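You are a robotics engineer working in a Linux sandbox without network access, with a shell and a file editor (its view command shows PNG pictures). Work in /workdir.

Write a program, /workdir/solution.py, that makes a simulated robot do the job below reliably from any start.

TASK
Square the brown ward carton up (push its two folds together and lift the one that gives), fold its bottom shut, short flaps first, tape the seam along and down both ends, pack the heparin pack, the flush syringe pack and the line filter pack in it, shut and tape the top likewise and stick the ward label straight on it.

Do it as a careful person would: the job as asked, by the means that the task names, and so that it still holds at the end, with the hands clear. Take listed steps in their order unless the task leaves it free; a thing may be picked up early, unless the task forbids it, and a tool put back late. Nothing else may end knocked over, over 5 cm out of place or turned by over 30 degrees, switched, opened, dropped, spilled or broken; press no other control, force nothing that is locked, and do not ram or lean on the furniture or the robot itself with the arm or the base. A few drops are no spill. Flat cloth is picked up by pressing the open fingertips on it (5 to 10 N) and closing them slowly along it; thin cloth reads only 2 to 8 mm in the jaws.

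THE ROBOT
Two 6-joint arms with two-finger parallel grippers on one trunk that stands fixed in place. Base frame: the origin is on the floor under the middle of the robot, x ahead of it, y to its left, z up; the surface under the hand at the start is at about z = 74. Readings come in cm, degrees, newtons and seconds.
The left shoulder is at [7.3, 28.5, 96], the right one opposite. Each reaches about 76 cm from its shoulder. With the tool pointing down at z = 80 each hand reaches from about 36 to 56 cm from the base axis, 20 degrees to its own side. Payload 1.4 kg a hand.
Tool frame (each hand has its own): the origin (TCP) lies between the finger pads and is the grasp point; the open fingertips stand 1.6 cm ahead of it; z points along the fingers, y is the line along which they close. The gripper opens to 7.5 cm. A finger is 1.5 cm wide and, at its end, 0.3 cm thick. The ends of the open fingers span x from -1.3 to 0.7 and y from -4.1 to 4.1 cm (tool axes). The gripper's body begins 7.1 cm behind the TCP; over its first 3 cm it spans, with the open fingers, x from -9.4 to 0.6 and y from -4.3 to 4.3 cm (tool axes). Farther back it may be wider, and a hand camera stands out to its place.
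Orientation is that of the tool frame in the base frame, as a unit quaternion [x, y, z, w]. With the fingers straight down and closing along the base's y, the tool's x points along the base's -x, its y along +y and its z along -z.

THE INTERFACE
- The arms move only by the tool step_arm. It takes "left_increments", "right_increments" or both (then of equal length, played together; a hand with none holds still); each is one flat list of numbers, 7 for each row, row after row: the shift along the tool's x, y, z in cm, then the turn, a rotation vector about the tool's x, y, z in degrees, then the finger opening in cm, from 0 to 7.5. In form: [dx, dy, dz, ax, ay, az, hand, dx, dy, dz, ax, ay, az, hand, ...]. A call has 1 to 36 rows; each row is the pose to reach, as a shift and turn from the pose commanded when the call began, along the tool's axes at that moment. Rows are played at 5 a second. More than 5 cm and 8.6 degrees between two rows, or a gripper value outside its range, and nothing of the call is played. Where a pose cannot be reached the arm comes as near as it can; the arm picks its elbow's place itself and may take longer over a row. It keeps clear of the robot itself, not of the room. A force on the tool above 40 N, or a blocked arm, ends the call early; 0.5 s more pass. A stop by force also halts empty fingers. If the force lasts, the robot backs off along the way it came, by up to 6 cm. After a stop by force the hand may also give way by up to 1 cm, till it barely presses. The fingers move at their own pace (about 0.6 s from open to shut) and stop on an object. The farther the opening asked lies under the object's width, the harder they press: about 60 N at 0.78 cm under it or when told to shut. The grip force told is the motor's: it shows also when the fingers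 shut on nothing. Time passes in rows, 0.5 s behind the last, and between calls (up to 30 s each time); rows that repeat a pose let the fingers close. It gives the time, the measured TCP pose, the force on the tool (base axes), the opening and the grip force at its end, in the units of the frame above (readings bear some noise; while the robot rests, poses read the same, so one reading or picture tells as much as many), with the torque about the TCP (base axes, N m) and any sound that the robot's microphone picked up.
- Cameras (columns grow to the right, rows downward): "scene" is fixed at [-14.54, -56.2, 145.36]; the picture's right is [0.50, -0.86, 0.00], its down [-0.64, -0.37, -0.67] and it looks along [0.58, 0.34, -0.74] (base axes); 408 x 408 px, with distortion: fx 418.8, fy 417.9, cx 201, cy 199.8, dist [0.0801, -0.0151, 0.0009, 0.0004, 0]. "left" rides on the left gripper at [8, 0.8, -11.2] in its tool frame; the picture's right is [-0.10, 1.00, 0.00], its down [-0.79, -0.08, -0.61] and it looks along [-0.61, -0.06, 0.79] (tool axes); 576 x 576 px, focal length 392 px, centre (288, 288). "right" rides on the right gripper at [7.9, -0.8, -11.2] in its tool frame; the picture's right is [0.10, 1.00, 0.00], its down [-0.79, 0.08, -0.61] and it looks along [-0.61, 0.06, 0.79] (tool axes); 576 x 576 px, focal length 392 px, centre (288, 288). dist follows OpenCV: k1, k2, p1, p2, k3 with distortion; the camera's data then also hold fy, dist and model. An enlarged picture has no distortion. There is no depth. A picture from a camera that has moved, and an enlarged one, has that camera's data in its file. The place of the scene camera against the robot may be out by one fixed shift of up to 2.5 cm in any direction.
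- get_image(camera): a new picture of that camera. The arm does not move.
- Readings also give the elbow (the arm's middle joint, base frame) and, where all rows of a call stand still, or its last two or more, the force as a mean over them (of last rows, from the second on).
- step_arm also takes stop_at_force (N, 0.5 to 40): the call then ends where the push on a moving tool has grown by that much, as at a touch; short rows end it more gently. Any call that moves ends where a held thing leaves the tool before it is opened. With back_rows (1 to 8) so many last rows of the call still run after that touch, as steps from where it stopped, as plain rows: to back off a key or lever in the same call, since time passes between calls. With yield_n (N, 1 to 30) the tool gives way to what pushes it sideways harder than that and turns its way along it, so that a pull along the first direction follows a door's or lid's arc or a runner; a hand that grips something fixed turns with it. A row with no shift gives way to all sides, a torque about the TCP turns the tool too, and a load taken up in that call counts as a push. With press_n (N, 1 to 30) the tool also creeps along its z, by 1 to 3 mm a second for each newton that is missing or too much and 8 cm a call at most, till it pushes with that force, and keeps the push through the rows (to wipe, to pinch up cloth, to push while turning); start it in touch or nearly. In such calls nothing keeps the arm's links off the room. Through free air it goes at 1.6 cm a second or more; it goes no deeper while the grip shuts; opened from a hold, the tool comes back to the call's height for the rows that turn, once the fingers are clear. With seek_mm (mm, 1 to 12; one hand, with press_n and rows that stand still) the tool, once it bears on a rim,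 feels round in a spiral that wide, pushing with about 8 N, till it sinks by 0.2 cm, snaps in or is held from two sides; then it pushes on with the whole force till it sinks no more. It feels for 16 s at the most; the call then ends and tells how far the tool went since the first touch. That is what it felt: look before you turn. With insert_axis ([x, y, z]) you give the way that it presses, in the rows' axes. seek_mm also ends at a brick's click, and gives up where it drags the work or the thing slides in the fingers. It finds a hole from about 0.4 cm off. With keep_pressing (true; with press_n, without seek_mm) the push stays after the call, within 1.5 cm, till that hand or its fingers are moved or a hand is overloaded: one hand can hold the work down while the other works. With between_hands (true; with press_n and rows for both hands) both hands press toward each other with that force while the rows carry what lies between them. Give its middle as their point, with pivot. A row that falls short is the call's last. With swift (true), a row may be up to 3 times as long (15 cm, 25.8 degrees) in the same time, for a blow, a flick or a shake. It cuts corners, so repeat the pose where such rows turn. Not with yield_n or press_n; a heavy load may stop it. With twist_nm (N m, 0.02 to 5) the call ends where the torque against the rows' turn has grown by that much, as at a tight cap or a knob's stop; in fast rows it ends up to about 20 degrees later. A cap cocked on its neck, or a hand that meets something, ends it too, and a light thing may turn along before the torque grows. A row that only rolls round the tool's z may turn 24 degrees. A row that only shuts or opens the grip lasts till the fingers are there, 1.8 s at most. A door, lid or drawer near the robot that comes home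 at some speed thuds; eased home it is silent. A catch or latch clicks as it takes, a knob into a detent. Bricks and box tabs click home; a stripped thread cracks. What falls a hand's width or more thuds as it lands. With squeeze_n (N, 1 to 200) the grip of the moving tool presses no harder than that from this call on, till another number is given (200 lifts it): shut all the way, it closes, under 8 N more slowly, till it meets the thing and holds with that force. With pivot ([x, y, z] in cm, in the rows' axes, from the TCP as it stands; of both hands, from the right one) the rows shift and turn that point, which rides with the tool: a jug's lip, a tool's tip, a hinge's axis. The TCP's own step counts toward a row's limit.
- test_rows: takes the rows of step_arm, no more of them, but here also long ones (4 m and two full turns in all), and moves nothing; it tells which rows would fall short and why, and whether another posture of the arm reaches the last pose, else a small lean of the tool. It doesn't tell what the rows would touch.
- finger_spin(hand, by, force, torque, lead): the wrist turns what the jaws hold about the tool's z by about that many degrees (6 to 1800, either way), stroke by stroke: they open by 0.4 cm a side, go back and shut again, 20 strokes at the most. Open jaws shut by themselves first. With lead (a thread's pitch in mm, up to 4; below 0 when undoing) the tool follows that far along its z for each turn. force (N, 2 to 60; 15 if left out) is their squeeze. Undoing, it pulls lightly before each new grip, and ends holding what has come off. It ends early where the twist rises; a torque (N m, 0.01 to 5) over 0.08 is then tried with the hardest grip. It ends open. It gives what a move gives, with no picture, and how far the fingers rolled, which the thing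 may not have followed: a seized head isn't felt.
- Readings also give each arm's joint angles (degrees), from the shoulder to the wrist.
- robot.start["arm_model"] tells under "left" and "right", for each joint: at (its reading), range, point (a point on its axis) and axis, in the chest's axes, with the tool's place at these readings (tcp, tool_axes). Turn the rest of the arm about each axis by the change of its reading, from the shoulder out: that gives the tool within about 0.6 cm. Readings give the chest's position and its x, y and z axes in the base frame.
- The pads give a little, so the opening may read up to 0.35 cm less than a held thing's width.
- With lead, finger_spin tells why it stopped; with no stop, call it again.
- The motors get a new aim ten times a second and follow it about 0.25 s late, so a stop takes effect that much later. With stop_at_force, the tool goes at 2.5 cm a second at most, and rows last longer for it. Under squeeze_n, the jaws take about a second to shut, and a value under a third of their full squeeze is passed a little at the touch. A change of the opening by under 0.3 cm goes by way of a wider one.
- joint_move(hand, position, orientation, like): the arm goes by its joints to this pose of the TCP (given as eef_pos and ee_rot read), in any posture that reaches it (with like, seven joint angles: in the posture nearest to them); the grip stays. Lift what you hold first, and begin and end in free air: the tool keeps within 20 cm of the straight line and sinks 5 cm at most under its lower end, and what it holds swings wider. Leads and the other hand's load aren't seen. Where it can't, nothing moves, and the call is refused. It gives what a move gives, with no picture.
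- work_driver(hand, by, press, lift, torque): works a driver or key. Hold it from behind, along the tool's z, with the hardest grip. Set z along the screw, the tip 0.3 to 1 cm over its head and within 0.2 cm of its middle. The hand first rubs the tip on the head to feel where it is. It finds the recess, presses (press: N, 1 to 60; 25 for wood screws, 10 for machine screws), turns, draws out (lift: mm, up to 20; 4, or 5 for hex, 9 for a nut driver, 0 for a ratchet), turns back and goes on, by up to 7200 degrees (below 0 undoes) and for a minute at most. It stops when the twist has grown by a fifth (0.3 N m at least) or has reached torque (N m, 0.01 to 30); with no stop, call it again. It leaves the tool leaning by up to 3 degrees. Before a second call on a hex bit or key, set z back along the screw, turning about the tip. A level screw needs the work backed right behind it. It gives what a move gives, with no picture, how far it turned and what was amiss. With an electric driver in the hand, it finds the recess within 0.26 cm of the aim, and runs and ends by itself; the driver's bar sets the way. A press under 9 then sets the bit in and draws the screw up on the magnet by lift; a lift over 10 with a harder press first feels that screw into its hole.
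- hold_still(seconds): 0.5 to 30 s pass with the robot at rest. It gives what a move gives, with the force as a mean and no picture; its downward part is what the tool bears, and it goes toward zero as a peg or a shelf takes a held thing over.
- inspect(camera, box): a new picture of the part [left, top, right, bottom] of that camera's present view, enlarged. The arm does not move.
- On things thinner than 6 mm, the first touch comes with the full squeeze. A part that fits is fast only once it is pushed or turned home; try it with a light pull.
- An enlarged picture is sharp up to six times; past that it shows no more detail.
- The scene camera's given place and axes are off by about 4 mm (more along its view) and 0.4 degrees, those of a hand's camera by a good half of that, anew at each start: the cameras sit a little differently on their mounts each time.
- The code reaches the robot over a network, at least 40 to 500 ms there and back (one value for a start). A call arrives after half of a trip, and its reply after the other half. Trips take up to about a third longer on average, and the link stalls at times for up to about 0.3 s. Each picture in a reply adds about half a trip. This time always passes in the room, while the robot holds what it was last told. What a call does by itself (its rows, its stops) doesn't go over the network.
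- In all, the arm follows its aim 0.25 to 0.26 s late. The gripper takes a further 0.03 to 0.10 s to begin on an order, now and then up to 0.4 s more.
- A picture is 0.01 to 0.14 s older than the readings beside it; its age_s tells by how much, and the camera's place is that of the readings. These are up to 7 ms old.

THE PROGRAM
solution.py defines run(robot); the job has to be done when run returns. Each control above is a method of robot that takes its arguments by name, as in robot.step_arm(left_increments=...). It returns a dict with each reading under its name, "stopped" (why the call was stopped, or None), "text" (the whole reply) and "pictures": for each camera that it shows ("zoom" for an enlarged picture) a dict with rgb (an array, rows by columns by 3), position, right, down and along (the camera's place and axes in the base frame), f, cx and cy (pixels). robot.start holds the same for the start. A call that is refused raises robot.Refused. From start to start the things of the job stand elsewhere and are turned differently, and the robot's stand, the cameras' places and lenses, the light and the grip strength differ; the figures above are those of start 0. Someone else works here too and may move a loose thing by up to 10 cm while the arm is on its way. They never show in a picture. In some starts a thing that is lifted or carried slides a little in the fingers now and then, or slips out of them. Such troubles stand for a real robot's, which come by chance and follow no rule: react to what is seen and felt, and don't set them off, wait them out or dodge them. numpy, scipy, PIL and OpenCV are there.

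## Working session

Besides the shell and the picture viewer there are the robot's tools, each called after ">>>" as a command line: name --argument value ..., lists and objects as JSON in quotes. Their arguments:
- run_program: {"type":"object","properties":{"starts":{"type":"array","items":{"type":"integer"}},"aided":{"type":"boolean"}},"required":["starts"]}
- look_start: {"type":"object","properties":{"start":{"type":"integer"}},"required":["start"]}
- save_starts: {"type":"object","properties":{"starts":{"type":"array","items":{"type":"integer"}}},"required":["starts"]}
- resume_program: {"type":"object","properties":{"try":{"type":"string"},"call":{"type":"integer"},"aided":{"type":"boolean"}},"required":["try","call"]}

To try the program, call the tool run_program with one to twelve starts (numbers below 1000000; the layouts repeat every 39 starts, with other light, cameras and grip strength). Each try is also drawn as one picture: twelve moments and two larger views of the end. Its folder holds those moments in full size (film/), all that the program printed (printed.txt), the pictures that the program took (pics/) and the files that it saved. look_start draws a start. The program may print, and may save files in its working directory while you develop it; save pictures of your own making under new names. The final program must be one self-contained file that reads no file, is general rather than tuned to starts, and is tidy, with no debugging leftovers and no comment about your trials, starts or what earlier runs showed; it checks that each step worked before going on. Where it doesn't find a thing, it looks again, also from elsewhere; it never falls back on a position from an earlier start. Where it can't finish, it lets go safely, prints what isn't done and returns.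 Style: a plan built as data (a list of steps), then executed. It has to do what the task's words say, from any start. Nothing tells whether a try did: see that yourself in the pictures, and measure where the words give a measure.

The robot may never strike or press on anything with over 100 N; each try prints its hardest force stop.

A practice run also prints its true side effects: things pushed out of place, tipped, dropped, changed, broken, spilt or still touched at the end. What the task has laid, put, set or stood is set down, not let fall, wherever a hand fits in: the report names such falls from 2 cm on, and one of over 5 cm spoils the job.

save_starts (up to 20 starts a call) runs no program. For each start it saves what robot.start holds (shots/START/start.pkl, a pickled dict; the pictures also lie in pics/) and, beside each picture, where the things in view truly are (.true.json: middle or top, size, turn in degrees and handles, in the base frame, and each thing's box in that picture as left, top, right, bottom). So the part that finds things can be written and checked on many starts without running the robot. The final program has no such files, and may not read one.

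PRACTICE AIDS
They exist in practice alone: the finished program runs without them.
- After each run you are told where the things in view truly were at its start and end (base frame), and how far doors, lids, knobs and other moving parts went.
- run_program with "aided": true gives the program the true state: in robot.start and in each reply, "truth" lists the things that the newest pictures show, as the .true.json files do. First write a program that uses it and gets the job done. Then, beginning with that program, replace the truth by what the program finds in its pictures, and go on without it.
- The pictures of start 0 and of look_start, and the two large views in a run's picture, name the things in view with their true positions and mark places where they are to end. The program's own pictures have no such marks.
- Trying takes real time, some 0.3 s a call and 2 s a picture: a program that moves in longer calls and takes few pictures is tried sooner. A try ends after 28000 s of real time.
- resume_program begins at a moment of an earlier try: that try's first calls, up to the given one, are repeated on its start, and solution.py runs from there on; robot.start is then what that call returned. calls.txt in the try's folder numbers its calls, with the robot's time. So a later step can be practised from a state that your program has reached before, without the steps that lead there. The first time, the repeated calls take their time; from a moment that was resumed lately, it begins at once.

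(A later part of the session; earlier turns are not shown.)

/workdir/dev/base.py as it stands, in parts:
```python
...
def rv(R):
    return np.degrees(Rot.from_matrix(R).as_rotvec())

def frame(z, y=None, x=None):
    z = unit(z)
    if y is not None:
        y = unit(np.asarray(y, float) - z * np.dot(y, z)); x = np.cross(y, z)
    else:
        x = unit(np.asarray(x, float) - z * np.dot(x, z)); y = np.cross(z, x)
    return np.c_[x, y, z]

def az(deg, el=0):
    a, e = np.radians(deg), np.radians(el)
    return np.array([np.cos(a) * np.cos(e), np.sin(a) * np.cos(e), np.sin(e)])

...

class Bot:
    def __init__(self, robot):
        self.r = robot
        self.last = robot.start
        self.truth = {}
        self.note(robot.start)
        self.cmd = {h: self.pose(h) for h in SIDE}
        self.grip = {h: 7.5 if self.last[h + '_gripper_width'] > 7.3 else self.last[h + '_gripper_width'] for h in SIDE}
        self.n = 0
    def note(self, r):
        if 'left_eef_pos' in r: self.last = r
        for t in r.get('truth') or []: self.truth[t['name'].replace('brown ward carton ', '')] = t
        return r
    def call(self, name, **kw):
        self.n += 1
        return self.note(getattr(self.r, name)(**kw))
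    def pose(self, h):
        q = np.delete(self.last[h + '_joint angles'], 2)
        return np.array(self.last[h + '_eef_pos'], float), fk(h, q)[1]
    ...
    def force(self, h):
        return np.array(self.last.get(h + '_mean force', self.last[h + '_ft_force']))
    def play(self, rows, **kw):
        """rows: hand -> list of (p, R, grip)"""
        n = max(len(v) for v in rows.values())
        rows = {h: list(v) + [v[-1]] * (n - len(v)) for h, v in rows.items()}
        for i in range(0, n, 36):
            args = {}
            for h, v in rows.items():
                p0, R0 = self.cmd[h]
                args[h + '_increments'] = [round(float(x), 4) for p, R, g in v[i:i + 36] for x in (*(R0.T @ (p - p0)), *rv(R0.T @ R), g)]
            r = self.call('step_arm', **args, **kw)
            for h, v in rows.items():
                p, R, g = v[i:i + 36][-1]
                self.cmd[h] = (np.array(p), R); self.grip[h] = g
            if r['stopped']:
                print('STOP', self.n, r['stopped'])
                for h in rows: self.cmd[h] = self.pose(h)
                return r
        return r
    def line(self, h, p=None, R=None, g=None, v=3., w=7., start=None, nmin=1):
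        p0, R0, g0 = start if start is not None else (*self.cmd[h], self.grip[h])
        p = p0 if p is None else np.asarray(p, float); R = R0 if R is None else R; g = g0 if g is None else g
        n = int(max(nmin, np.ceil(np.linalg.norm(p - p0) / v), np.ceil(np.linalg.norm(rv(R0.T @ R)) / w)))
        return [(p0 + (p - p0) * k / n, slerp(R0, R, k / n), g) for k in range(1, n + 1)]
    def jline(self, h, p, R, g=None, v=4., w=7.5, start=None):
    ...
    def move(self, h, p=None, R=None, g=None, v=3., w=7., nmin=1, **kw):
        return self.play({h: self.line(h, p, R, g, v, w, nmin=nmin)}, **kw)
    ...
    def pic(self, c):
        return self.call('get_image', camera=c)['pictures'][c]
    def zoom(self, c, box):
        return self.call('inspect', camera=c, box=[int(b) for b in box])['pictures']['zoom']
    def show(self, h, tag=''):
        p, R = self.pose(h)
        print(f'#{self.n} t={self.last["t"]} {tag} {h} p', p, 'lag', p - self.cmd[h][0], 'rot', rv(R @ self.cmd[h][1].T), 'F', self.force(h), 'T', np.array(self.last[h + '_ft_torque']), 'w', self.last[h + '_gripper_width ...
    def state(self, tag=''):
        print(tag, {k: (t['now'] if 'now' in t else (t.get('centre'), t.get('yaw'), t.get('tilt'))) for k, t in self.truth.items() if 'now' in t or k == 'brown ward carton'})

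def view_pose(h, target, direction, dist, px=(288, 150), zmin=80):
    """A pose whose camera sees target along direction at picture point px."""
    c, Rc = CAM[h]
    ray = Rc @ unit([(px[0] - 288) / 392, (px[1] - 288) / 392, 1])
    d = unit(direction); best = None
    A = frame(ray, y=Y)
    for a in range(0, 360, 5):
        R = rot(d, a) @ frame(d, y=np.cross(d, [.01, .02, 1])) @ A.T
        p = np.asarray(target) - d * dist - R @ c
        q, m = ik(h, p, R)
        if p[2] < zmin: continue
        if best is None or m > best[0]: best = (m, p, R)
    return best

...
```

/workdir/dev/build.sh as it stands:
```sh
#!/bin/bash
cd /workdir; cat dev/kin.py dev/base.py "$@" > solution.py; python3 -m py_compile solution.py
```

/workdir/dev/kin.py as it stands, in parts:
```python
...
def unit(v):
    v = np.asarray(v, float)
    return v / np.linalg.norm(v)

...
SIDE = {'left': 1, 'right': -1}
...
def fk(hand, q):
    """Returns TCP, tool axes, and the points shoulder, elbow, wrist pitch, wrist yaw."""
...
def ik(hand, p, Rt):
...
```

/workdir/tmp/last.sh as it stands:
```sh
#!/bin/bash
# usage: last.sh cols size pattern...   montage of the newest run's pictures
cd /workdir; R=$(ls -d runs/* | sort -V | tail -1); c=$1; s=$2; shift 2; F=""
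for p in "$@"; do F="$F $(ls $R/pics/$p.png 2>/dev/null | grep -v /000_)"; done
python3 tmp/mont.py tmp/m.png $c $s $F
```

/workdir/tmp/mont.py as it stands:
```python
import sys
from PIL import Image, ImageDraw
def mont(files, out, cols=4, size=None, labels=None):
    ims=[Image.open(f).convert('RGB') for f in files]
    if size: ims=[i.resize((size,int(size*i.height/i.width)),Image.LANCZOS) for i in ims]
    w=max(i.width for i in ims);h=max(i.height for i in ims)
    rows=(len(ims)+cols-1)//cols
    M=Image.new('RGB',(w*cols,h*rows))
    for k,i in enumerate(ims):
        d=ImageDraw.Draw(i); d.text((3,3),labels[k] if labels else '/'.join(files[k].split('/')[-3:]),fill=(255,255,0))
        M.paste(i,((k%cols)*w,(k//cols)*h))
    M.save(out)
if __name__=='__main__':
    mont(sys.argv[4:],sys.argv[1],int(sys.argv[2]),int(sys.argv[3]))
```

View /workdir/tmp/m.png

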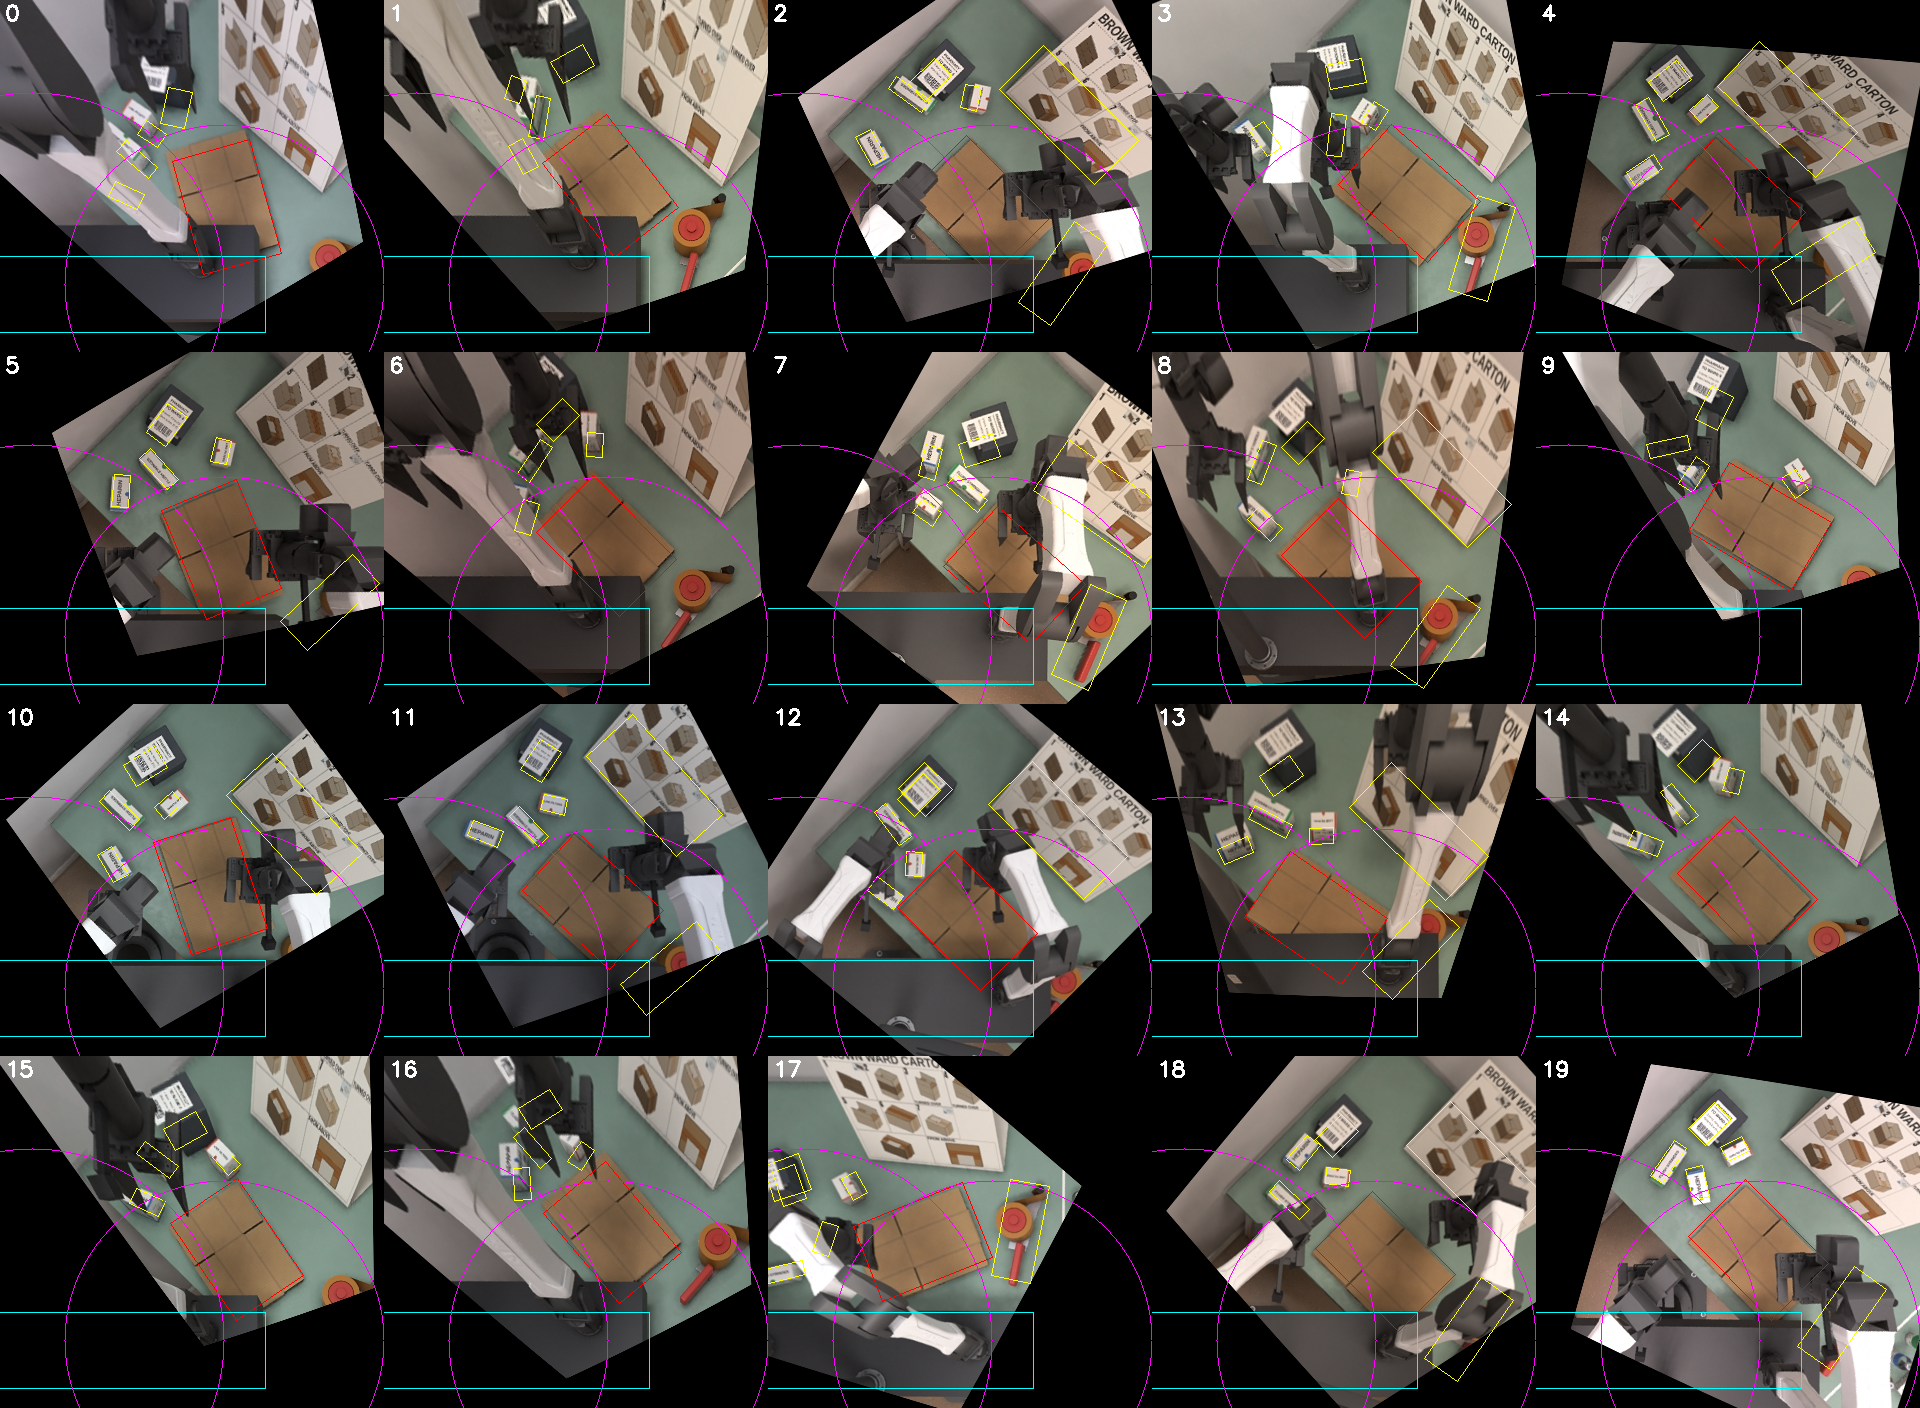

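View /workdir/tmp/m2.png

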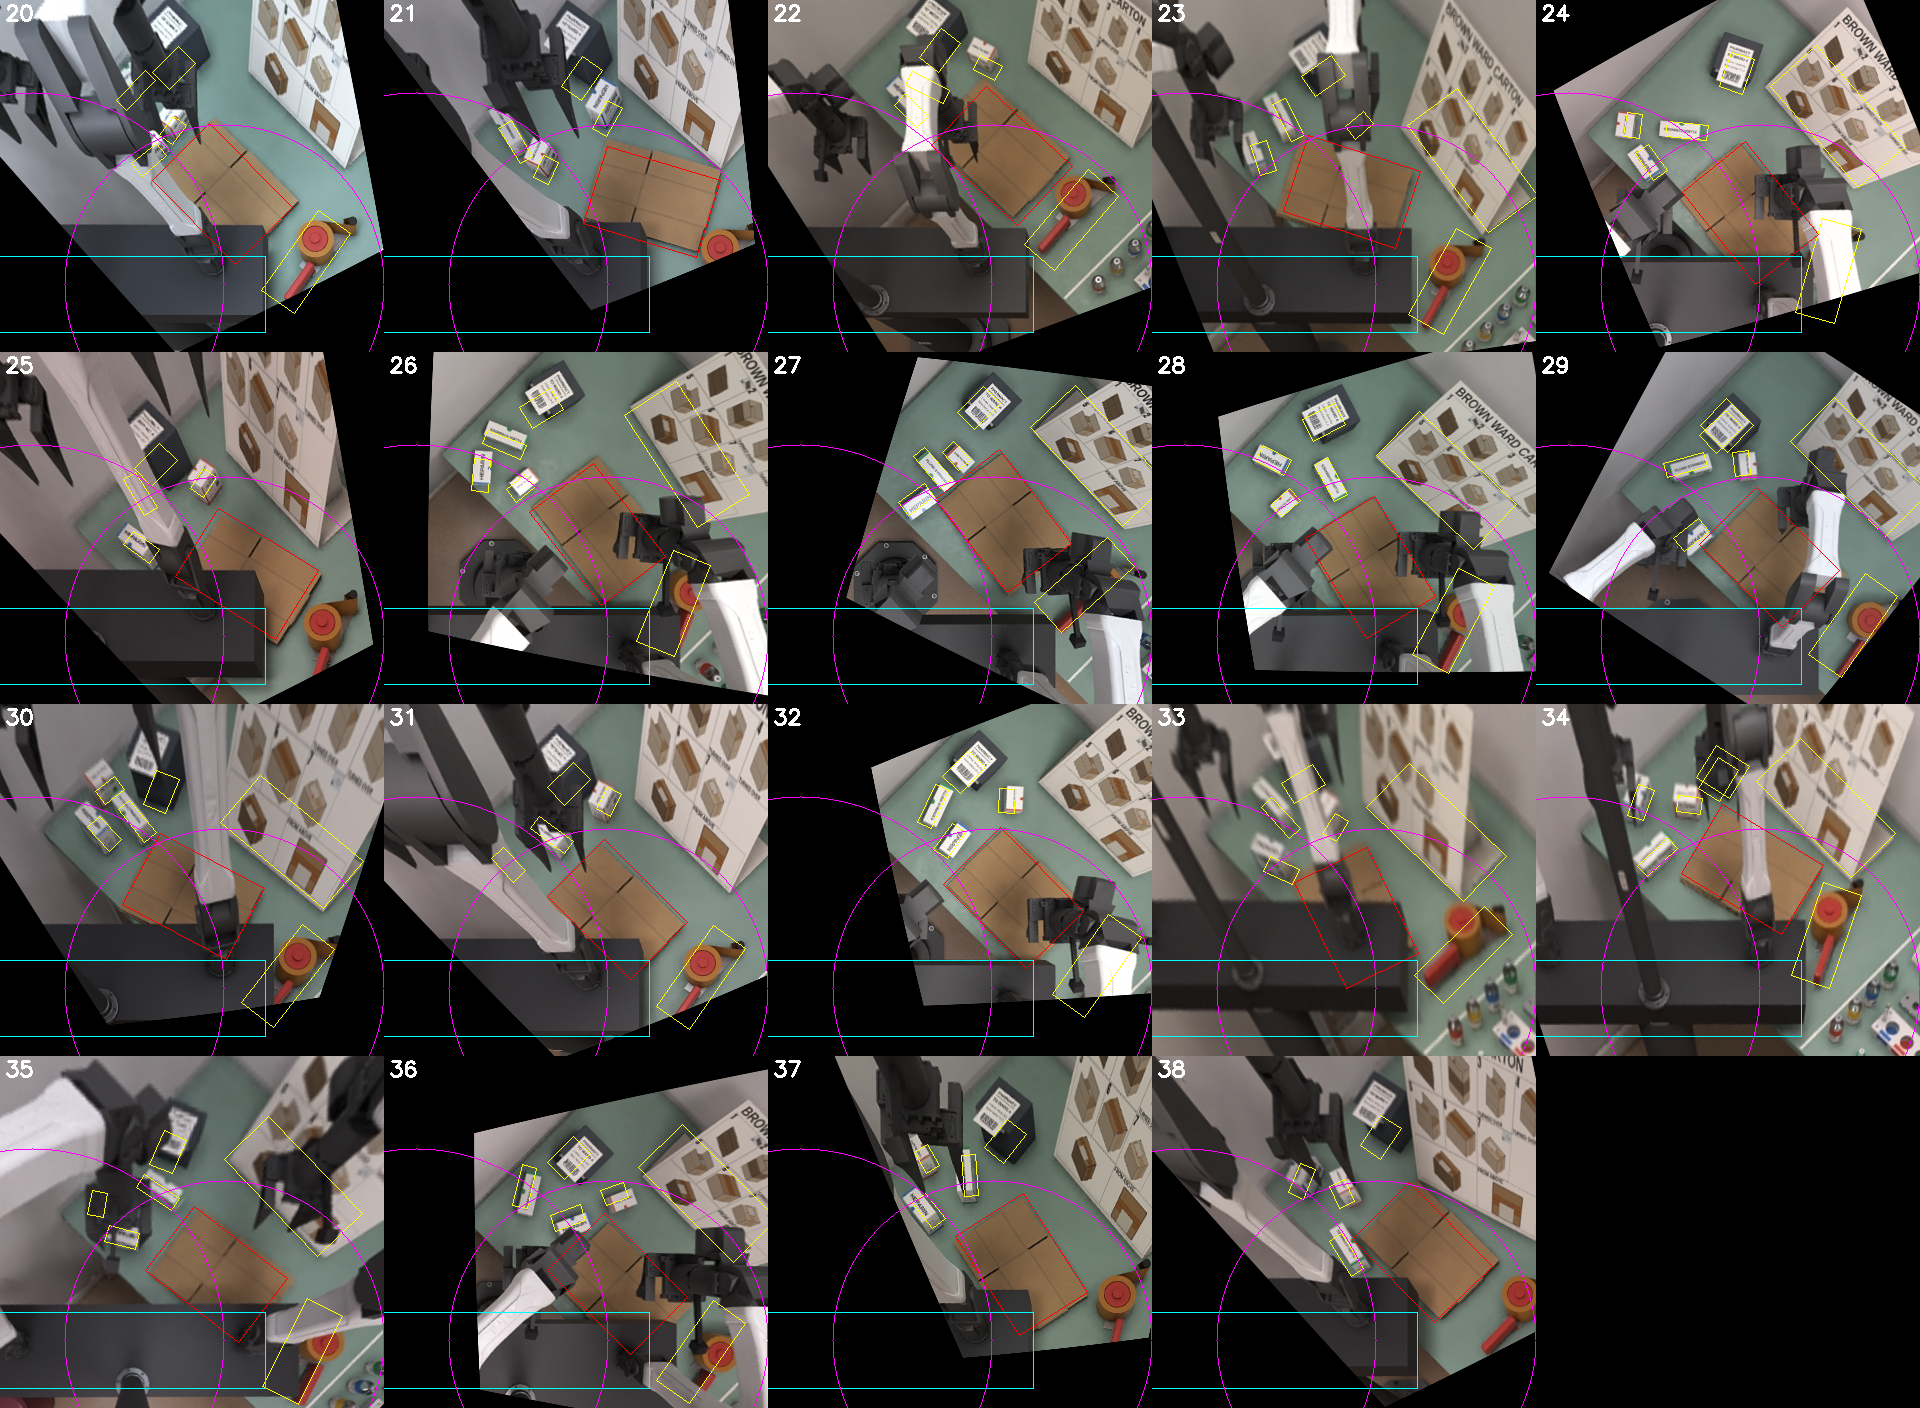

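```bash
cd /workdir; python3 - <<'E'
s=open('dev/base.py').read()
s=s.replace("""        return self.note(getattr(self.r, name)(**kw))
""","""        r = self.note(getattr(self.r, name)(**kw))
        if name not in ('get_image', 'inspect'):
            extra = [l for l in r['text'].split('\\n') if not any(l.startswith(p) for p in KNOWN)]
            if extra: print('  !', self.n, extra)
        return r
""")
s=s.replace("class Bot:","""KNOWN = ['t:', 'chest'] + [h + k for h in SIDE for k in ('_eef', '_ee_rot', '_ft_', '_gripper_w', '_finger_f', '_joint a', '_elbow', '_mean f', ' joints allow')]
class Bot:""")
s=s[:s.index("    def state(")]+"""    def state(self, tag=''):
        T = self.truth; c = T.get('brown ward carton', {})
        print('   ', tag, c.get('centre'), c.get('yaw'), c.get('tilt'), ' '.join(f"{''.join(w[0] for w in k.split())}={t['now']:.0f}" for k, t in sorted(T.items()) if 'now' in t))

def best_frame(h, p, z, y):
    return max([frame(z, y=s * np.asarray(y)) for s in (1, -1)], key=lambda R: ik(h, p, R)[1])
TIP = np.array([-.3, 0, 1.6])
"""+s[s.index("\ndef view_pose"):]
open('dev/base.py','w').write(s)
E
cat > dev/e3.py <<'E'
def run(robot):
    b=Bot(robot); T=b.truth
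    C=np.array(T['brown ward carton']['centre']); C[2]=74; u=az(T['brown ward carton']['yaw']+180); v=np.cross(Z,u)
    far=C+u*11; near=C-u*25.9; hinge=C-u*11
    zl=unit(az(-65,-45)); Rl=best_frame('left',far,zl,u)
    zr=unit(u*.5-Z*.87); Rr=best_frame('right',near,zr,u)
    L=lambda P: P-Rl@TIP
    Q=lambda P: P-Rr@TIP
    b.play({'left':b.jline('left',L(far+u*1.7+Z*12),Rl,0),'right':b.jline('right',Q(near-u*2+Z*18),Rr,0)})
    b.play({'left':b.line('left',L(far+u*1.7+Z*3)),'right':b.line('right',Q(near-u*2+Z*3))})
    for z in (1.5,1,.5,0):
        b.play({'left':b.line('left',L(far+u*1.7+Z*z),nmin=2),'right':b.line('right',Q(near-u*2+Z*z),nmin=2)})
        b.show('left',z);b.show('right',z)
    b.pic('left');b.pic('right')
    for d in (-1,0,1,2):
        b.play({'left':b.line('left',L(far-u*(d-.5)+Z*.2),nmin=3),'right':b.line('right',Q(near+u*d+Z*.2),nmin=3)})
        b.show('left',d);b.show('right',d);b.state()
    b.pic('left');b.pic('right')
    for a in (3,6,10,20,35,50,70,90,105):
        P=hinge+(-u*np.cos(np.radians(a))+Z*np.sin(np.radians(a)))*14.9+u*2
        b.move('right',Q(P),v=.7)
        b.show('right',a);b.state()
    b.pic('scene')
    for a in (90,80,70,60,50):
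        P=hinge+(-u*np.cos(np.radians(a))+Z*np.sin(np.radians(a)))*14.9
        b.move('right',Q(P),v=.7)
        b.show('right',a);b.state()
    b.pic('scene')
    b.call('hold_still',seconds=10);b.state()
E
dev/build.sh dev/e3.py
cat > tmp/p.sh <<'E'
#!/bin/bash
cd /workdir; R=$(ls -d runs/* | sort -V | tail -1); cut -c1-${W:-170} $R/printed.txt | sed 's/  */ /g'
E
chmod +x tmp/p.sh
```

```text
(no output)
```

>>> run_program --starts '[9]' --aided true

```text
start 9: the program ran to its end; ended at 49 s after 31 calls; force stops 0; side effects: wc box left is still touched; picture: runs/008_start9/film.png
truly, at the start (base frame, cm): brown ward carton middle [44.1, -23.5, 74.2], turned -120.0 degrees; heparin pack middle [56.6, -9.4, 76.1], turned -34.0 degrees; brown ward carton inside top [40.1, -21.1, 81.8], turned -120.0 degrees; flush syringe pack middle [65.3, -1.5, 75.8], turned -77.0 degrees; line filter pack middle [53.8, -41.0, 76.0], turned 33.0 degrees; ward label middle [77.4, -15.9, 81.5], turned -116.0 degrees; brown ward carton back bottom flap middle [28.7, -31.8, 75.1], turned to 0.0 degrees (shut 90.0, open 0.0); brown ward carton front bottom flap middle [36.2, -18.9, 74.2], turned to 0.0 degrees (shut 90.0, open 0.0); brown ward carton left bottom flap middle [38.4, -16.0, 74.8], turned to 0.0 degrees (shut 90.0, open 0.0); brown ward carton right bottom flap middle [27.2, -35.0, 74.4], turned to -0.0 degrees (shut 90.0, open 0.0); brown ward carton back wall middle [36.5, -36.4, 75.1], turned to 178.0 degrees (shut 90.0, open 0.0); brown ward carton left wall middle [45.9, -20.5, 74.8], turned to 2.0 degrees (shut 90.0, open 0.0); brown ward carton right wall middle [34.8, -39.5, 74.4], turned to 2.0 degrees (shut 90.0, open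 0.0); brown ward carton back top flap middle [44.4, -41.0, 75.1], turned to 0.0 degrees (shut 90.0, open 0.0); brown ward carton front top flap middle [52.0, -28.1, 74.2], turned to 0.0 degrees (shut 90.0, open 0.0); brown ward carton left top flap middle [53.4, -24.9, 74.8], turned to 0.0 degrees (shut 90.0, open 0.0)
truly, at the end (base frame, cm): brown ward carton middle [45.7, -20.9, 74.2], turned -125.0 degrees; heparin pack middle [56.8, -9.2, 76.1], turned -36.0 degrees; line filter pack middle [53.9, -41.1, 76.0], turned 34.0 degrees; ward label middle [77.4, -15.9, 81.5], turned -116.0 degrees; brown ward carton left wall middle [47.8, -18.1, 74.8], turned to 2.0 degrees (shut 90.0, open 0.0); brown ward carton left bottom flap middle [40.6, -13.0, 74.8], turned to 0.1 degrees (shut 90.0, open 0.0); brown ward carton left top flap middle [54.9, -23.1, 74.8], turned to 0.1 degrees (shut 90.0, open 0.0); brown ward carton right wall middle [35.1, -36.1, 74.4], turned to 2.0 degrees (shut 90.0, open 0.0); brown ward carton front bottom flap middle [38.3, -15.7, 74.2], turned to 0.1 degrees (shut 90.0, open 0.0); brown ward carton back wall middle [37.1, -33.2, 75.1], turned to 178.0 degrees (shut 90.0, open 0.0); brown ward carton right top flap middle [42.2, -41.1, 74.4], turned to 0.1 degrees (shut 90.0, open 0.0); brown ward carton front top flap middle [53.2, -26.2, 74.2], turned to -0.0 degrees (shut 90.0, open 0.0); brown ward carton back top flap middle [44.6, -38.4, 75.1], turned to 0.3 degrees (shut 90.0, open 0.0); brown ward carton right bottom flap middle [27.9, -31.0, 74.4], turned to 0.0 degrees (shut 90.0, open 0.0); brown ward carton back bottom flap middle [29.6, -27.9, 75.1], turned to 0.3 degrees (shut 90.0, open 0.0); red tape gun middle [17.1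, -57.4, 76.9], turned -50.0 degrees
truly, parts that move: brown ward carton back bottom flap turns from 90 (shut) to 0 (open) degrees: 0 at the start, 0 to 0.4 on the way, 0.3 at the end; brown ward carton front bottom flap turns from 90 (shut) to 0 (open) degrees: 0 at the start, 0 to 0.2 on the way, 0.1 at the end; brown ward carton left bottom flap turns from 90 (shut) to 0 (open) degrees: 0 at the start, 0 to 0.1 on the way, 0.1 at the end; brown ward carton right bottom flap turns from 90 (shut) to 0 (open) degrees: -0 at the start, -0 to 0.1 on the way, 0 at the end; brown ward carton back wall turns from 90 (shut) to 0 (open) degrees: 178 at the start, 178 to 178 on the way, 178 at the end; brown ward carton left wall turns from 90 (shut) to 0 (open) degrees: 2 at the start, 2 to 2 on the way, 2 at the end; brown ward carton right wall turns from 90 (shut) to 0 (open) degrees: 2 at the start, 2 to 2 on the way, 2 at the end; brown ward carton back top flap turns from 90 (shut) to 0 (open) degrees: 0 at the start, 0 to 0.3 on the way, 0.3 at the end
tf=-0 rw=2
  ! 22 ['stops so far: 1', 'stopped in row 5 (right hand): the arm was blocked (hand on something outside); the commanded pose is now the measured one']
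STOP 22 stopped in row 5 (right hand): the arm was blocked (hand on something outside); the commanded pose is now the measured one
#22 t=25.2 90 right p [ 31.29 -41.12  88.07] lag [0. 0. 0.] rot [0. 0. 0.] F [-2.2  1.5  0. ] T [ 0.01  0.04 -0.01] w 0.03 34.5 q [-26.  18. 108.  58.  86.  -2.]
     [45.8, -20.9, 74.2] -125.0 0 bbf=0 btf=0 bw=178 fbf=0 ftf=-0 lbf=0 ltf=0 lw=2 rbf=0 rtf=0 rw=2
  ! 23 ['stops so far: 1']
#23 t=30.4 105 right p [ 41.87 -28.3   90.43] lag [1.   0.19 0.65] rot [ 1.79 -2.23 -0.88] F [-0.4  0.1  0.3] T [-0.02  0.01  0.02] w 0.03 33.8 q [-3. 29. 86. 65. 83. 22.]
     [45.8, -20.9, 74.2] -125.0 0 bbf=0 btf=0 bw=178 fbf=0 ftf=-0 lbf=0 ltf=0 lw=2 rbf=0 rtf=0 rw=2
  ! 25 ['stops so far: 1']
#25 t=33.0 90 right p [ 38.77 -33.16  90.59] lag [0.83 0.41 0.3 ] rot [ 1.79 -1.6  -1.44] F [ 3.  -0.2 -0.2] T [ 0.    0.   -0.05] w 0.03 34.6 q [-11.  24.  92.  64.  83.  15.]
     [45.8, -20.9, 74.2] -125.0 0 bbf=0 btf=0 bw=178 fbf=0 ftf=-0 lbf=0 ltf=0 lw=2 rbf=0 rtf=0 rw=2
  ! 26 ['stops so far: 1']
#26 t=34.4 80 right p [ 37.32 -35.39  90.26] lag [0.67 0.42 0.2 ] rot [ 1.84 -1.37 -1.37] F [1.6 0.1 1. ] T [-0.02  0.04  0.  ] w 0.03 34.5 q [-15.  23.  95.  63.  83.  11.]
     [45.8, -20.9, 74.2] -125.0 0 bbf=0 btf=0 bw=178 fbf=0 ftf=-0 lbf=0 ltf=0 lw=2 rbf=0 rtf=0 rw=2
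  ! 27 ['stops so far: 1']
#27 t=35.8 70 right p [ 36.03 -37.47  89.51] lag [0.64 0.51 0.12] rot [ 1.86 -1.42 -1.39] F [ 2.1 -0.5 -0.1] T [ 0.01 -0.02 -0.04] w 0.03 33.9 q [-18.  22.  98.  62.  83.   7.]
     [45.8, -20.9, 74.2] -125.0 0 bbf=0 btf=0 bw=178 fbf=0 ftf=-0 lbf=0 ltf=0 lw=2 rbf=0 rtf=0 rw=2
  ! 28 ['stops so far: 1']
#28 t=37.2 60 right p [ 34.95 -39.49  88.35] lag [0.73 0.53 0.06] rot [ 1.96 -1.58 -1.42] F [ 0.1 -0.4  0.3] T [ 0.02  0.04 -0.02] w 0.03 34.2 q [-22.  22. 101.  59.  83.   3.]
     [45.8, -20.9, 74.2] -125.0 0 bbf=0 btf=0 bw=178 fbf=0 ftf=-0 lbf=0 ltf=0 lw=2 rbf=0 rtf=0 rw=2
  ! 29 ['stops so far: 1']
#29 t=38.5 50 right p [ 33.9  -41.2   86.91] lag [0.75 0.66 0.11] rot [ 1.98 -1.68 -1.44] F [-0.5  0.3  0.2] T [ 0.   -0.01 -0.01] w 0.03 34.0 q [-26.  23. 104.  56.  84.   0.]
     [45.7, -20.9, 74.2] -125.0 0 bbf=0 btf=0 bw=178 fbf=0 ftf=-0 lbf=0 ltf=0 lw=2 rbf=0 rtf=0 rw=2
  ! 31 ['stops so far: 1']
     [45.7, -20.9, 74.2] -125.0 0 bbf=0 btf=0 bw=178 fbf=0 ftf=-0 lbf=0 ltf=0 lw=2 rbf=0 rtf=0 rw=2
```

```bash
cd /workdir; W=120 tmp/p.sh | head -42; tmp/last.sh 3 400 '*'
```

```text
#3 t=5.2 1.5 left p [ 49.68 -11.31 76.59] lag [-0.09 0.05 0.15] rot [0.33 0.32 0.37] F [-1.8 1.4 0. ] T [-0.01 0. 
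#3 t=5.2 1.5 right p [ 29.39 -48.28 77.05] lag [-0.1 -0.08 0.16] rot [-0.16 0.08 0.23] F [0. 0.8 0.2] T [-0.01 -0.
#4 t=6.2 1 left p [ 49.73 -11.34 76.22] lag [-0.04 0.02 0.28] rot [0.14 0.09 0.37] F [0.1 0. 0.5] T [0.01 0.02 0. ]
#4 t=6.2 1 right p [ 29.35 -48.26 76.53] lag [-0.14 -0.06 0.14] rot [-0.08 0.14 0.23] F [0. 1.1 1.1] T [-0.04 0. 
#5 t=7.3 0.5 left p [ 49.66 -11.28 75.49] lag [-0.11 0.08 0.05] rot [0.2 0.17 0.37] F [-1.3 1. 0.7] T [ 0.03 -0.0
#5 t=7.3 0.5 right p [ 29.31 -48.2 75.98] lag [-0.18 0. 0.09] rot [-0.08 0.14 0.23] F [-0.6 1.3 0.6] T [-0.01 
#6 t=8.3 0 left p [ 49.71 -11.28 75.1 ] lag [-0.06 0.08 0.16] rot [0.14 0.09 0.47] F [-1.9 1.4 0.9] T [ 0.02 -0.01 
#6 t=8.3 0 right p [ 29.34 -48.21 75.44] lag [-0.15 -0.01 0.05] rot [-0.16 0.08 0.23] F [-0.4 0.9 0.1] T [-0.06 0
#9 t=9.8 -1 left p [ 49.69 -11.34 75.09] lag [ 0.02 0.19 -0.05] rot [0.2 0.04 0.34] F [ 0.6 0.8 -0.3] T [-0.02 0. 
#9 t=9.8 -1 right p [ 29.86 -47.49 75.43] lag [-0.13 -0.15 -0.16] rot [-0.42 -0.15 0.65] F [-0.2 -2.2 -0.5] T [0.02 0.
 [44.4, -23.2, 74.2] -120.0 0 bbf=0 btf=0 bw=178 fbf=0 ftf=0 lbf=0 ltf=0 lw=2 rbf=-0 rtf=-0 rw=2
#10 t=11.0 0 left p [ 49.96 -11.56 75.08] lag [ 0.79 0.84 -0.06] rot [ 1.5 -1.34 1.54] F [1.4 4.4 1.1] T [ 0.01 -0.0
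#10 t=11.0 0 right p [ 30.06 -47.12 75.33] lag [-0.43 -0.65 -0.26] rot [-1.49 0.75 1.02] F [-2.8 -6.6 4.5] T [-0.03 
 [44.7, -23.0, 74.2] -121.0 0 bbf=0 btf=0 bw=178 fbf=0 ftf=0 lbf=0 ltf=0 lw=2 rbf=-0 rtf=-0 rw=2
#11 t=12.2 1 left p [ 50.04 -11.82 74.85] lag [ 1.37 1.45 -0.29] rot [ 3. -2.56 2.38] F [0.7 6.2 1.2] T [ 0.04 -0.0
#11 t=12.2 1 right p [ 30.11 -46.94 75.34] lag [-0.88 -1.34 -0.25] rot [-3.68 1.88 1.68] F [ -4.6 -10. 8.9] T [-0.
 [44.8, -23.1, 74.3] -121.0 0 bbf=0 btf=0 bw=178 fbf=0 ftf=0 lbf=0 ltf=0 lw=2 rbf=-0 rtf=-0 rw=2
#12 t=13.4 2 left p [ 50.19 -12.12 74.79] lag [ 2.02 2.01 -0.35] rot [ 4.2 -3.8 3.36] F [2.8 9.7 2.7] T [0.05 0. 
#12 t=13.4 2 right p [ 30.17 -46.71 75.31] lag [-1.32 -1.97 -0.28] rot [-5.49 2.94 2.24] F [ -8.1 -15. 17.6] T [-0.
 [45.0, -23.2, 74.3] -121.0 1 bbf=0 btf=0 bw=178 fbf=0 ftf=0 lbf=0 ltf=0 lw=2 rbf=-0 rtf=-0 rw=2
#15 t=14.5 3 right p [ 30.23 -46.76 75.44] lag [-1.27 -2.04 -0.73] rot [-6.11 3.17 2.61] F [ -6.9 -13.2 6.2] T [-0.
 [45.0, -23.2, 74.3] -121.0 0 bbf=0 btf=0 bw=178 fbf=0 ftf=0 lbf=0 ltf=0 lw=2 rbf=-0 rtf=-0 rw=2
#16 t=15.5 6 right p [ 30.35 -46.65 75.78] lag [-1.18 -1.98 -1.16] rot [-6.41 2.87 2.89] F [-5. -8.6 -1.7] T [-0.09 
 [45.1, -23.0, 74.2] -121.0 0 bbf=0 btf=0 bw=178 fbf=0 ftf=0 lbf=0 ltf=0 lw=2 rbf=-0 rtf=-0 rw=2
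#17 t=16.5 10 right p [ 30.57 -46.74 76.83] lag [-1.03 -2.2 -1.14] rot [-6.89 2.41 2.96] F [-4.9 -8.8 -0.4] T [-0.05
 [45.1, -23.1, 74.6] -121.0 2 bbf=0 btf=0 bw=178 fbf=0 ftf=0 lbf=0 ltf=0 lw=2 rbf=-0 rtf=-0 rw=2
#18 t=17.9 20 right p [ 30.76 -46.5 79.23] lag [-1.18 -2.54 -1.25] rot [-8.03 2.74 3.4 ] F [ -6.2 -11.3 0.4] T [-0
 [45.1, -23.0, 75.2] -121.0 5 bbf=0 btf=0 bw=178 fbf=0 ftf=0 lbf=0 ltf=0 lw=2 rbf=-0 rtf=-0 rw=2
#19 t=19.7 35 right p [ 31.17 -45.73 82.57] lag [-1.67 -3.33 -1.36] rot [-10.19 3.9 3.65] F [ -8.7 -13.6 2.2] T 
 [45.3, -22.8, 76.2] -121.0 11 bbf=0 btf=0 bw=178 fbf=0 ftf=0 lbf=0 ltf=0 lw=2 rbf=-0 rtf=-0 rw=2
#20 t=21.5 50 right p [ 31.54 -44.34 85.26] lag [-2.61 -4.21 -1.54] rot [-13.22 6.34 3.93] F [-10.9 -18.6 4.2] T 
 [45.5, -22.3, 77.0] -122.0 15 bbf=0 btf=0 bw=178 fbf=0 ftf=-0 lbf=0 ltf=0 lw=2 rbf=-0 rtf=-0 rw=2
#21 t=23.7 70 right p [ 32.01 -41.55 87.74] lag [-4.38 -5.3 -1.65] rot [-17.37 10.95 4.8 ] F [-15.2 -23.1 7.3] T 
 [46.1, -20.9, 77.7] -124.0 19 bbf=0 btf=0 bw=178 fbf=0 ftf=-0 lbf=0 ltf=0 lw=2 rbf=-0 rtf=-0 rw=2
 ! 22 ['stops so far: 1', 'stopped in row 5 (right hand): the arm was blocked (hand on something outside); the commande
STOP 22 stopped in row 5 (right hand): the arm was blocked (hand on something outside); the commanded pose is now the me
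#22 t=25.2 90 right p [ 31.29 -41.12 88.07] lag [0. 0. 0.] rot [0. 0. 0.] F [-2.2 1.5 0. ] T [ 0.01 0.04 -0.01] w 0.
 [45.8, -20.9, 74.2] -125.0 0 bbf=0 btf=0 bw=178 fbf=0 ftf=-0 lbf=0 ltf=0 lw=2 rbf=0 rtf=0 rw=2
 ! 23 ['stops so far: 1']
#23 t=30.4 105 right p [ 41.87 -28.3 90.43] lag [1. 0.19 0.65] rot [ 1.79 -2.23 -0.88] F [-0.4 0.1 0.3] T [-0.02 
 [45.8, -20.9, 74.2] -125.0 0 bbf=0 btf=0 bw=178 fbf=0 ftf=-0 lbf=0 ltf=0 lw=2 rbf=0 rtf=0 rw=2
 ! 25 ['stops so far: 1']
```

View /workdir/tmp/m.png

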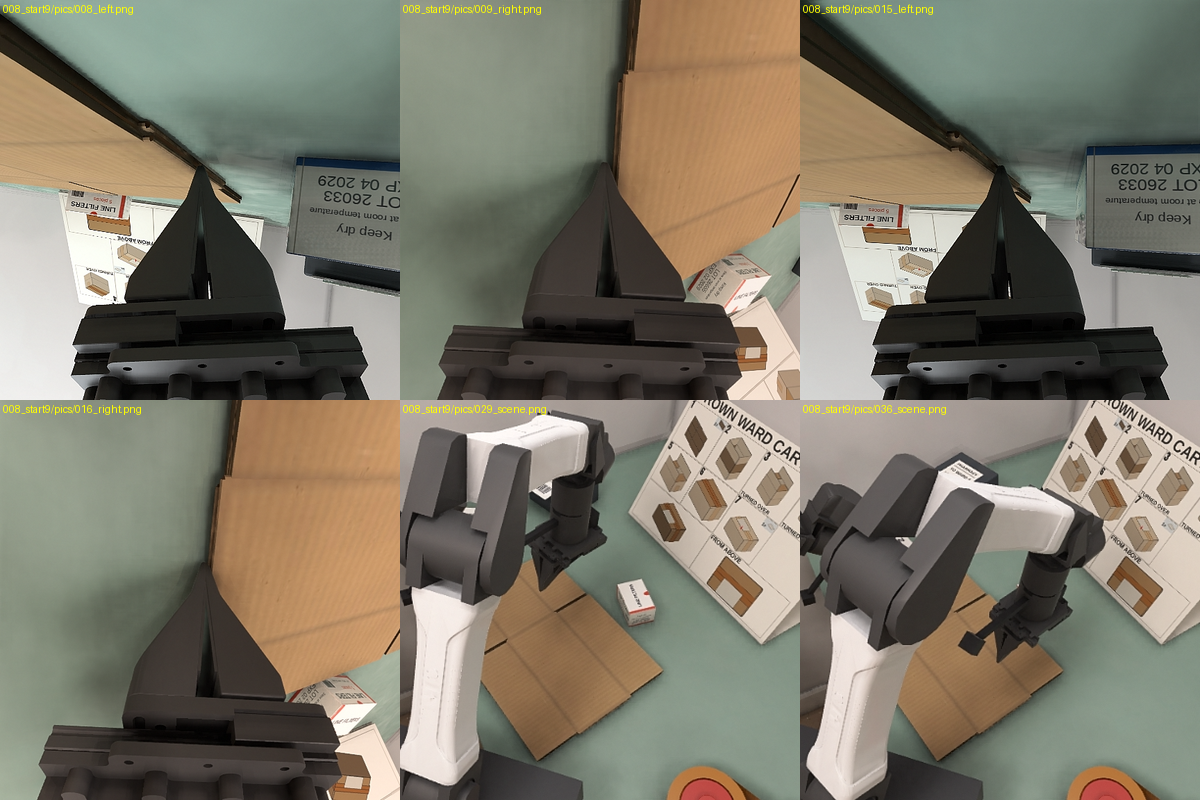

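```bash
cd /workdir; cat >> dev/kin.py <<'E'

def jacobian(hand, q):
    """TCP shift (cm) and turn (degrees) per degree of each joint."""
    p, R, _ = fk(hand, q)
    cols = []
    for dq in np.eye(6) * .01:
        p2, R2, _ = fk(hand, q + dq)
        cols.append(np.r_[p2 - p, np.degrees(Rot.from_matrix(R2 @ R.T).as_rotvec())] / .01)
    return np.array(cols).T
E
python3 - <<'E'
import sys,re;sys.path.insert(0,'dev')
from kin import *
np.set_printoptions(precision=2,suppress=True,linewidth=150)
A=[];B=[]
for f in ('runs/007_start19','runs/008_start9'):
  for l in open(f+'/printed.txt'):
    if l.startswith('STOP'): break
    if not l.startswith('#'): continue
    h='left' if ' left ' in l else 'right'
    if h=='right' and '007' in f: continue
    v=[np.array(x.split(),float) for x in re.findall(r'\[([^\]]*)\]',l)]
    if len(v)<6: continue
    p,lag,r,F,T,q=v
    J=jacobian(h,q);dq=np.linalg.solve(J,np.r_[lag,r])
    tau=J.T@np.r_[F*.01*57.3,T]
    A.append(np.radians(dq));B.append(tau)
    if np.linalg.norm(F)>12: print(h,dq,tau)
A=np.array(A);B=np.array(B)
print((A*B).sum(0)/(A*A).sum(0),(B*B).sum(0)/(A*B).sum(0))
E
```

```text
left [-0.19 -0.73 -0.52  1.25 -1.32  0.16] [-1.37 -5.03 -1.91  0.02 -0.34  0.11]
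left [-0.36 -1.16 -0.31  1.33 -1.99  0.44] [-2.41 -7.23 -2.32  0.37 -0.53  0.14]
left [-0.56 -0.53 -0.55  0.69 -1.03  0.03] [-2.33 -4.26 -1.15  0.4  -0.12  0.03]
right [-0.57 -0.31 -0.29  0.01  4.18 -1.84] [-3.19 -3.29 -2.59 -0.31  1.12 -0.3 ]
right [-0.82 -0.64 -0.31  0.12  6.29 -2.51] [-5.05 -5.88 -3.88  0.04  1.7  -0.36]
right [-0.5   0.03 -0.23 -0.79  6.89 -2.6 ] [-4.38 -2.56 -2.39 -0.55  2.02 -0.53]
right [-0.37  0.2   0.41 -2.89  8.04 -3.3 ] [-3.73 -0.65 -1.31 -0.72  2.08 -0.59]
right [-0.74  0.02  0.59 -2.91 10.59 -3.87] [-4.79 -0.91 -1.14 -0.38  2.58 -0.62]
right [-0.92 -0.21  1.4  -2.67 14.58 -4.5 ] [-6.45 -1.45 -1.56 -0.37  3.5  -0.77]
right [-0.87 -0.21  2.59 -0.43 20.69 -5.02] [-7.83 -1.9  -0.77  0.73  4.7  -1.07]
[354.67 267.59  26.38  13.92  13.77  10.  ] [379.18 367.03 865.92  29.34  13.97  10.44]
```

```bash
cd /workdir; python3 - <<'E'
s=open('dev/base.py').read()
s=s.replace("if extra: print('  !', self.n, extra)","extra = [l for l in extra if not l.startswith(('stops so far', 'stopped in'))]\n            if extra: print('  !', self.n, extra)")
s=s.replace("""            if r['stopped']:
                print('STOP'""","""            self.log.append(({h: self.cmd[h] for h in SIDE}, {k: v for k, v in r.items() if k not in ('truth', 'text', 'pictures')}))
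            if r['stopped']:
                print('STOP'""")
s=s.replace("        self.n = 0\n","        self.n = 0\n        self.log = []\n")
s=s.replace("""'rot', rv(R @ self.cmd[h][1].T), 'F', self.force(h), 'T', np.array(self.last[h + '_ft_torque']), 'w', self.last[h + '_gripper_width'], self.last[h + '_finger_force'], 'q', np.round(self.q(h)))""","""'F', self.force(h), 'w', self.last[h + '_gripper_width'])""")
s=s.replace("f'#{self.n} t={self.last[\"t\"]} {tag} {h} p'","f'#{self.n} {tag} {h[0]}'")
s+='''
STIFF = np.array([400, 400, 300, 14, 14, 10.])
def loaded(h, p, R, F, at=TIP):
    """The pose to command so that the hand at (p, R) pushes with F at its point at."""
    q = ik(h, p, R)[0]
    F = np.asarray(F, float)
    tau = jacobian(h, q).T @ np.r_[F * .573, np.cross(R @ at, F) * .01]
    return fk(h, q + np.degrees(tau / STIFF))[:2]
'''
open('dev/base.py','w').write(s)
E
cat > dev/e3.py <<'E'
import pickle
def run(robot):
    b=Bot(robot); T=b.truth
    def geo():
        C=np.array(T['brown ward carton']['centre']); C[2]=74; u=az(T['brown ward carton']['yaw']+180)
        return C+u*11, C-u*26, C-u*11, u
    far,near,hinge,u=geo()
    zl=unit(az(-70,-45)); Rl=best_frame('left',far,zl,u)
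    zr=unit(u*.5-Z*.87); Rr=best_frame('right',near,zr,u)
    Rs={'left':Rl,'right':Rr}
    def to(n=3,**kw):
        b.play({h:b.line(h,*loaded(h,P-Rs[h]@TIP,Rs[h],F),v=1,nmin=n) for h,(P,F) in kw.items()})
    tip=lambda h: b.pose(h)[0]+b.pose(h)[1]@TIP
    O=np.zeros(3)
    b.play({'left':b.jline('left',far+u*1.7+Z*12-Rl@TIP,Rl,0),'right':b.jline('right',near-u*2+Z*18-Rr@TIP,Rr,0)})
    to(left=(far+u*1.7+Z*2,O),right=(near-u*2+Z*2,O))
    to(left=(far+u*1.7,-Z*4),right=(near-u*2,-Z*4))
    zl,zr=tip('left')[2]-74,tip('right')[2]-74;print(zl,zr);b.show('left');b.show('right')
    for hr in (.5,.65,.35):
        to(left=(far+u*1.5+Z*(zl+.2),O),right=(near-u*1.5+Z*(zr+hr),O))
        to(left=(far+u*.5+Z*(zl+.0),O),right=(near-u*.5+Z*(zr+hr),O))
        print('tips',tip('left')-far,tip('right')-near)
        for F in (3,10,20,30):
            to(left=(far+u*.3+Z*zl,-u*F),right=(near-u*.3+Z*(zr+hr),u*F))
            print(hr,F,'tips',tip('left')-far,tip('right')-near,b.force('left'),b.force('right'));b.state()
        b.zoom('right',(238,160,338,260));b.zoom('left',(238,180,338,280))
        if T['left wall']['now']>4: break
        to(right=(near-u*.3+Z*(zr+hr+2),u*30));b.state('lift')
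        if T['left wall']['now']>4: break
        to(right=(near-u*.3+Z*(zr+hr),u*10))
        to(left=(far+u*1.5+Z*(zl+.2),O),right=(near-u*1.5+Z*(zr+hr),O))
        far,near,hinge,u=geo()
    pickle.dump(b.log,open('log.pkl','wb'))
E
dev/build.sh dev/e3.py
```

```text
(no output)
```

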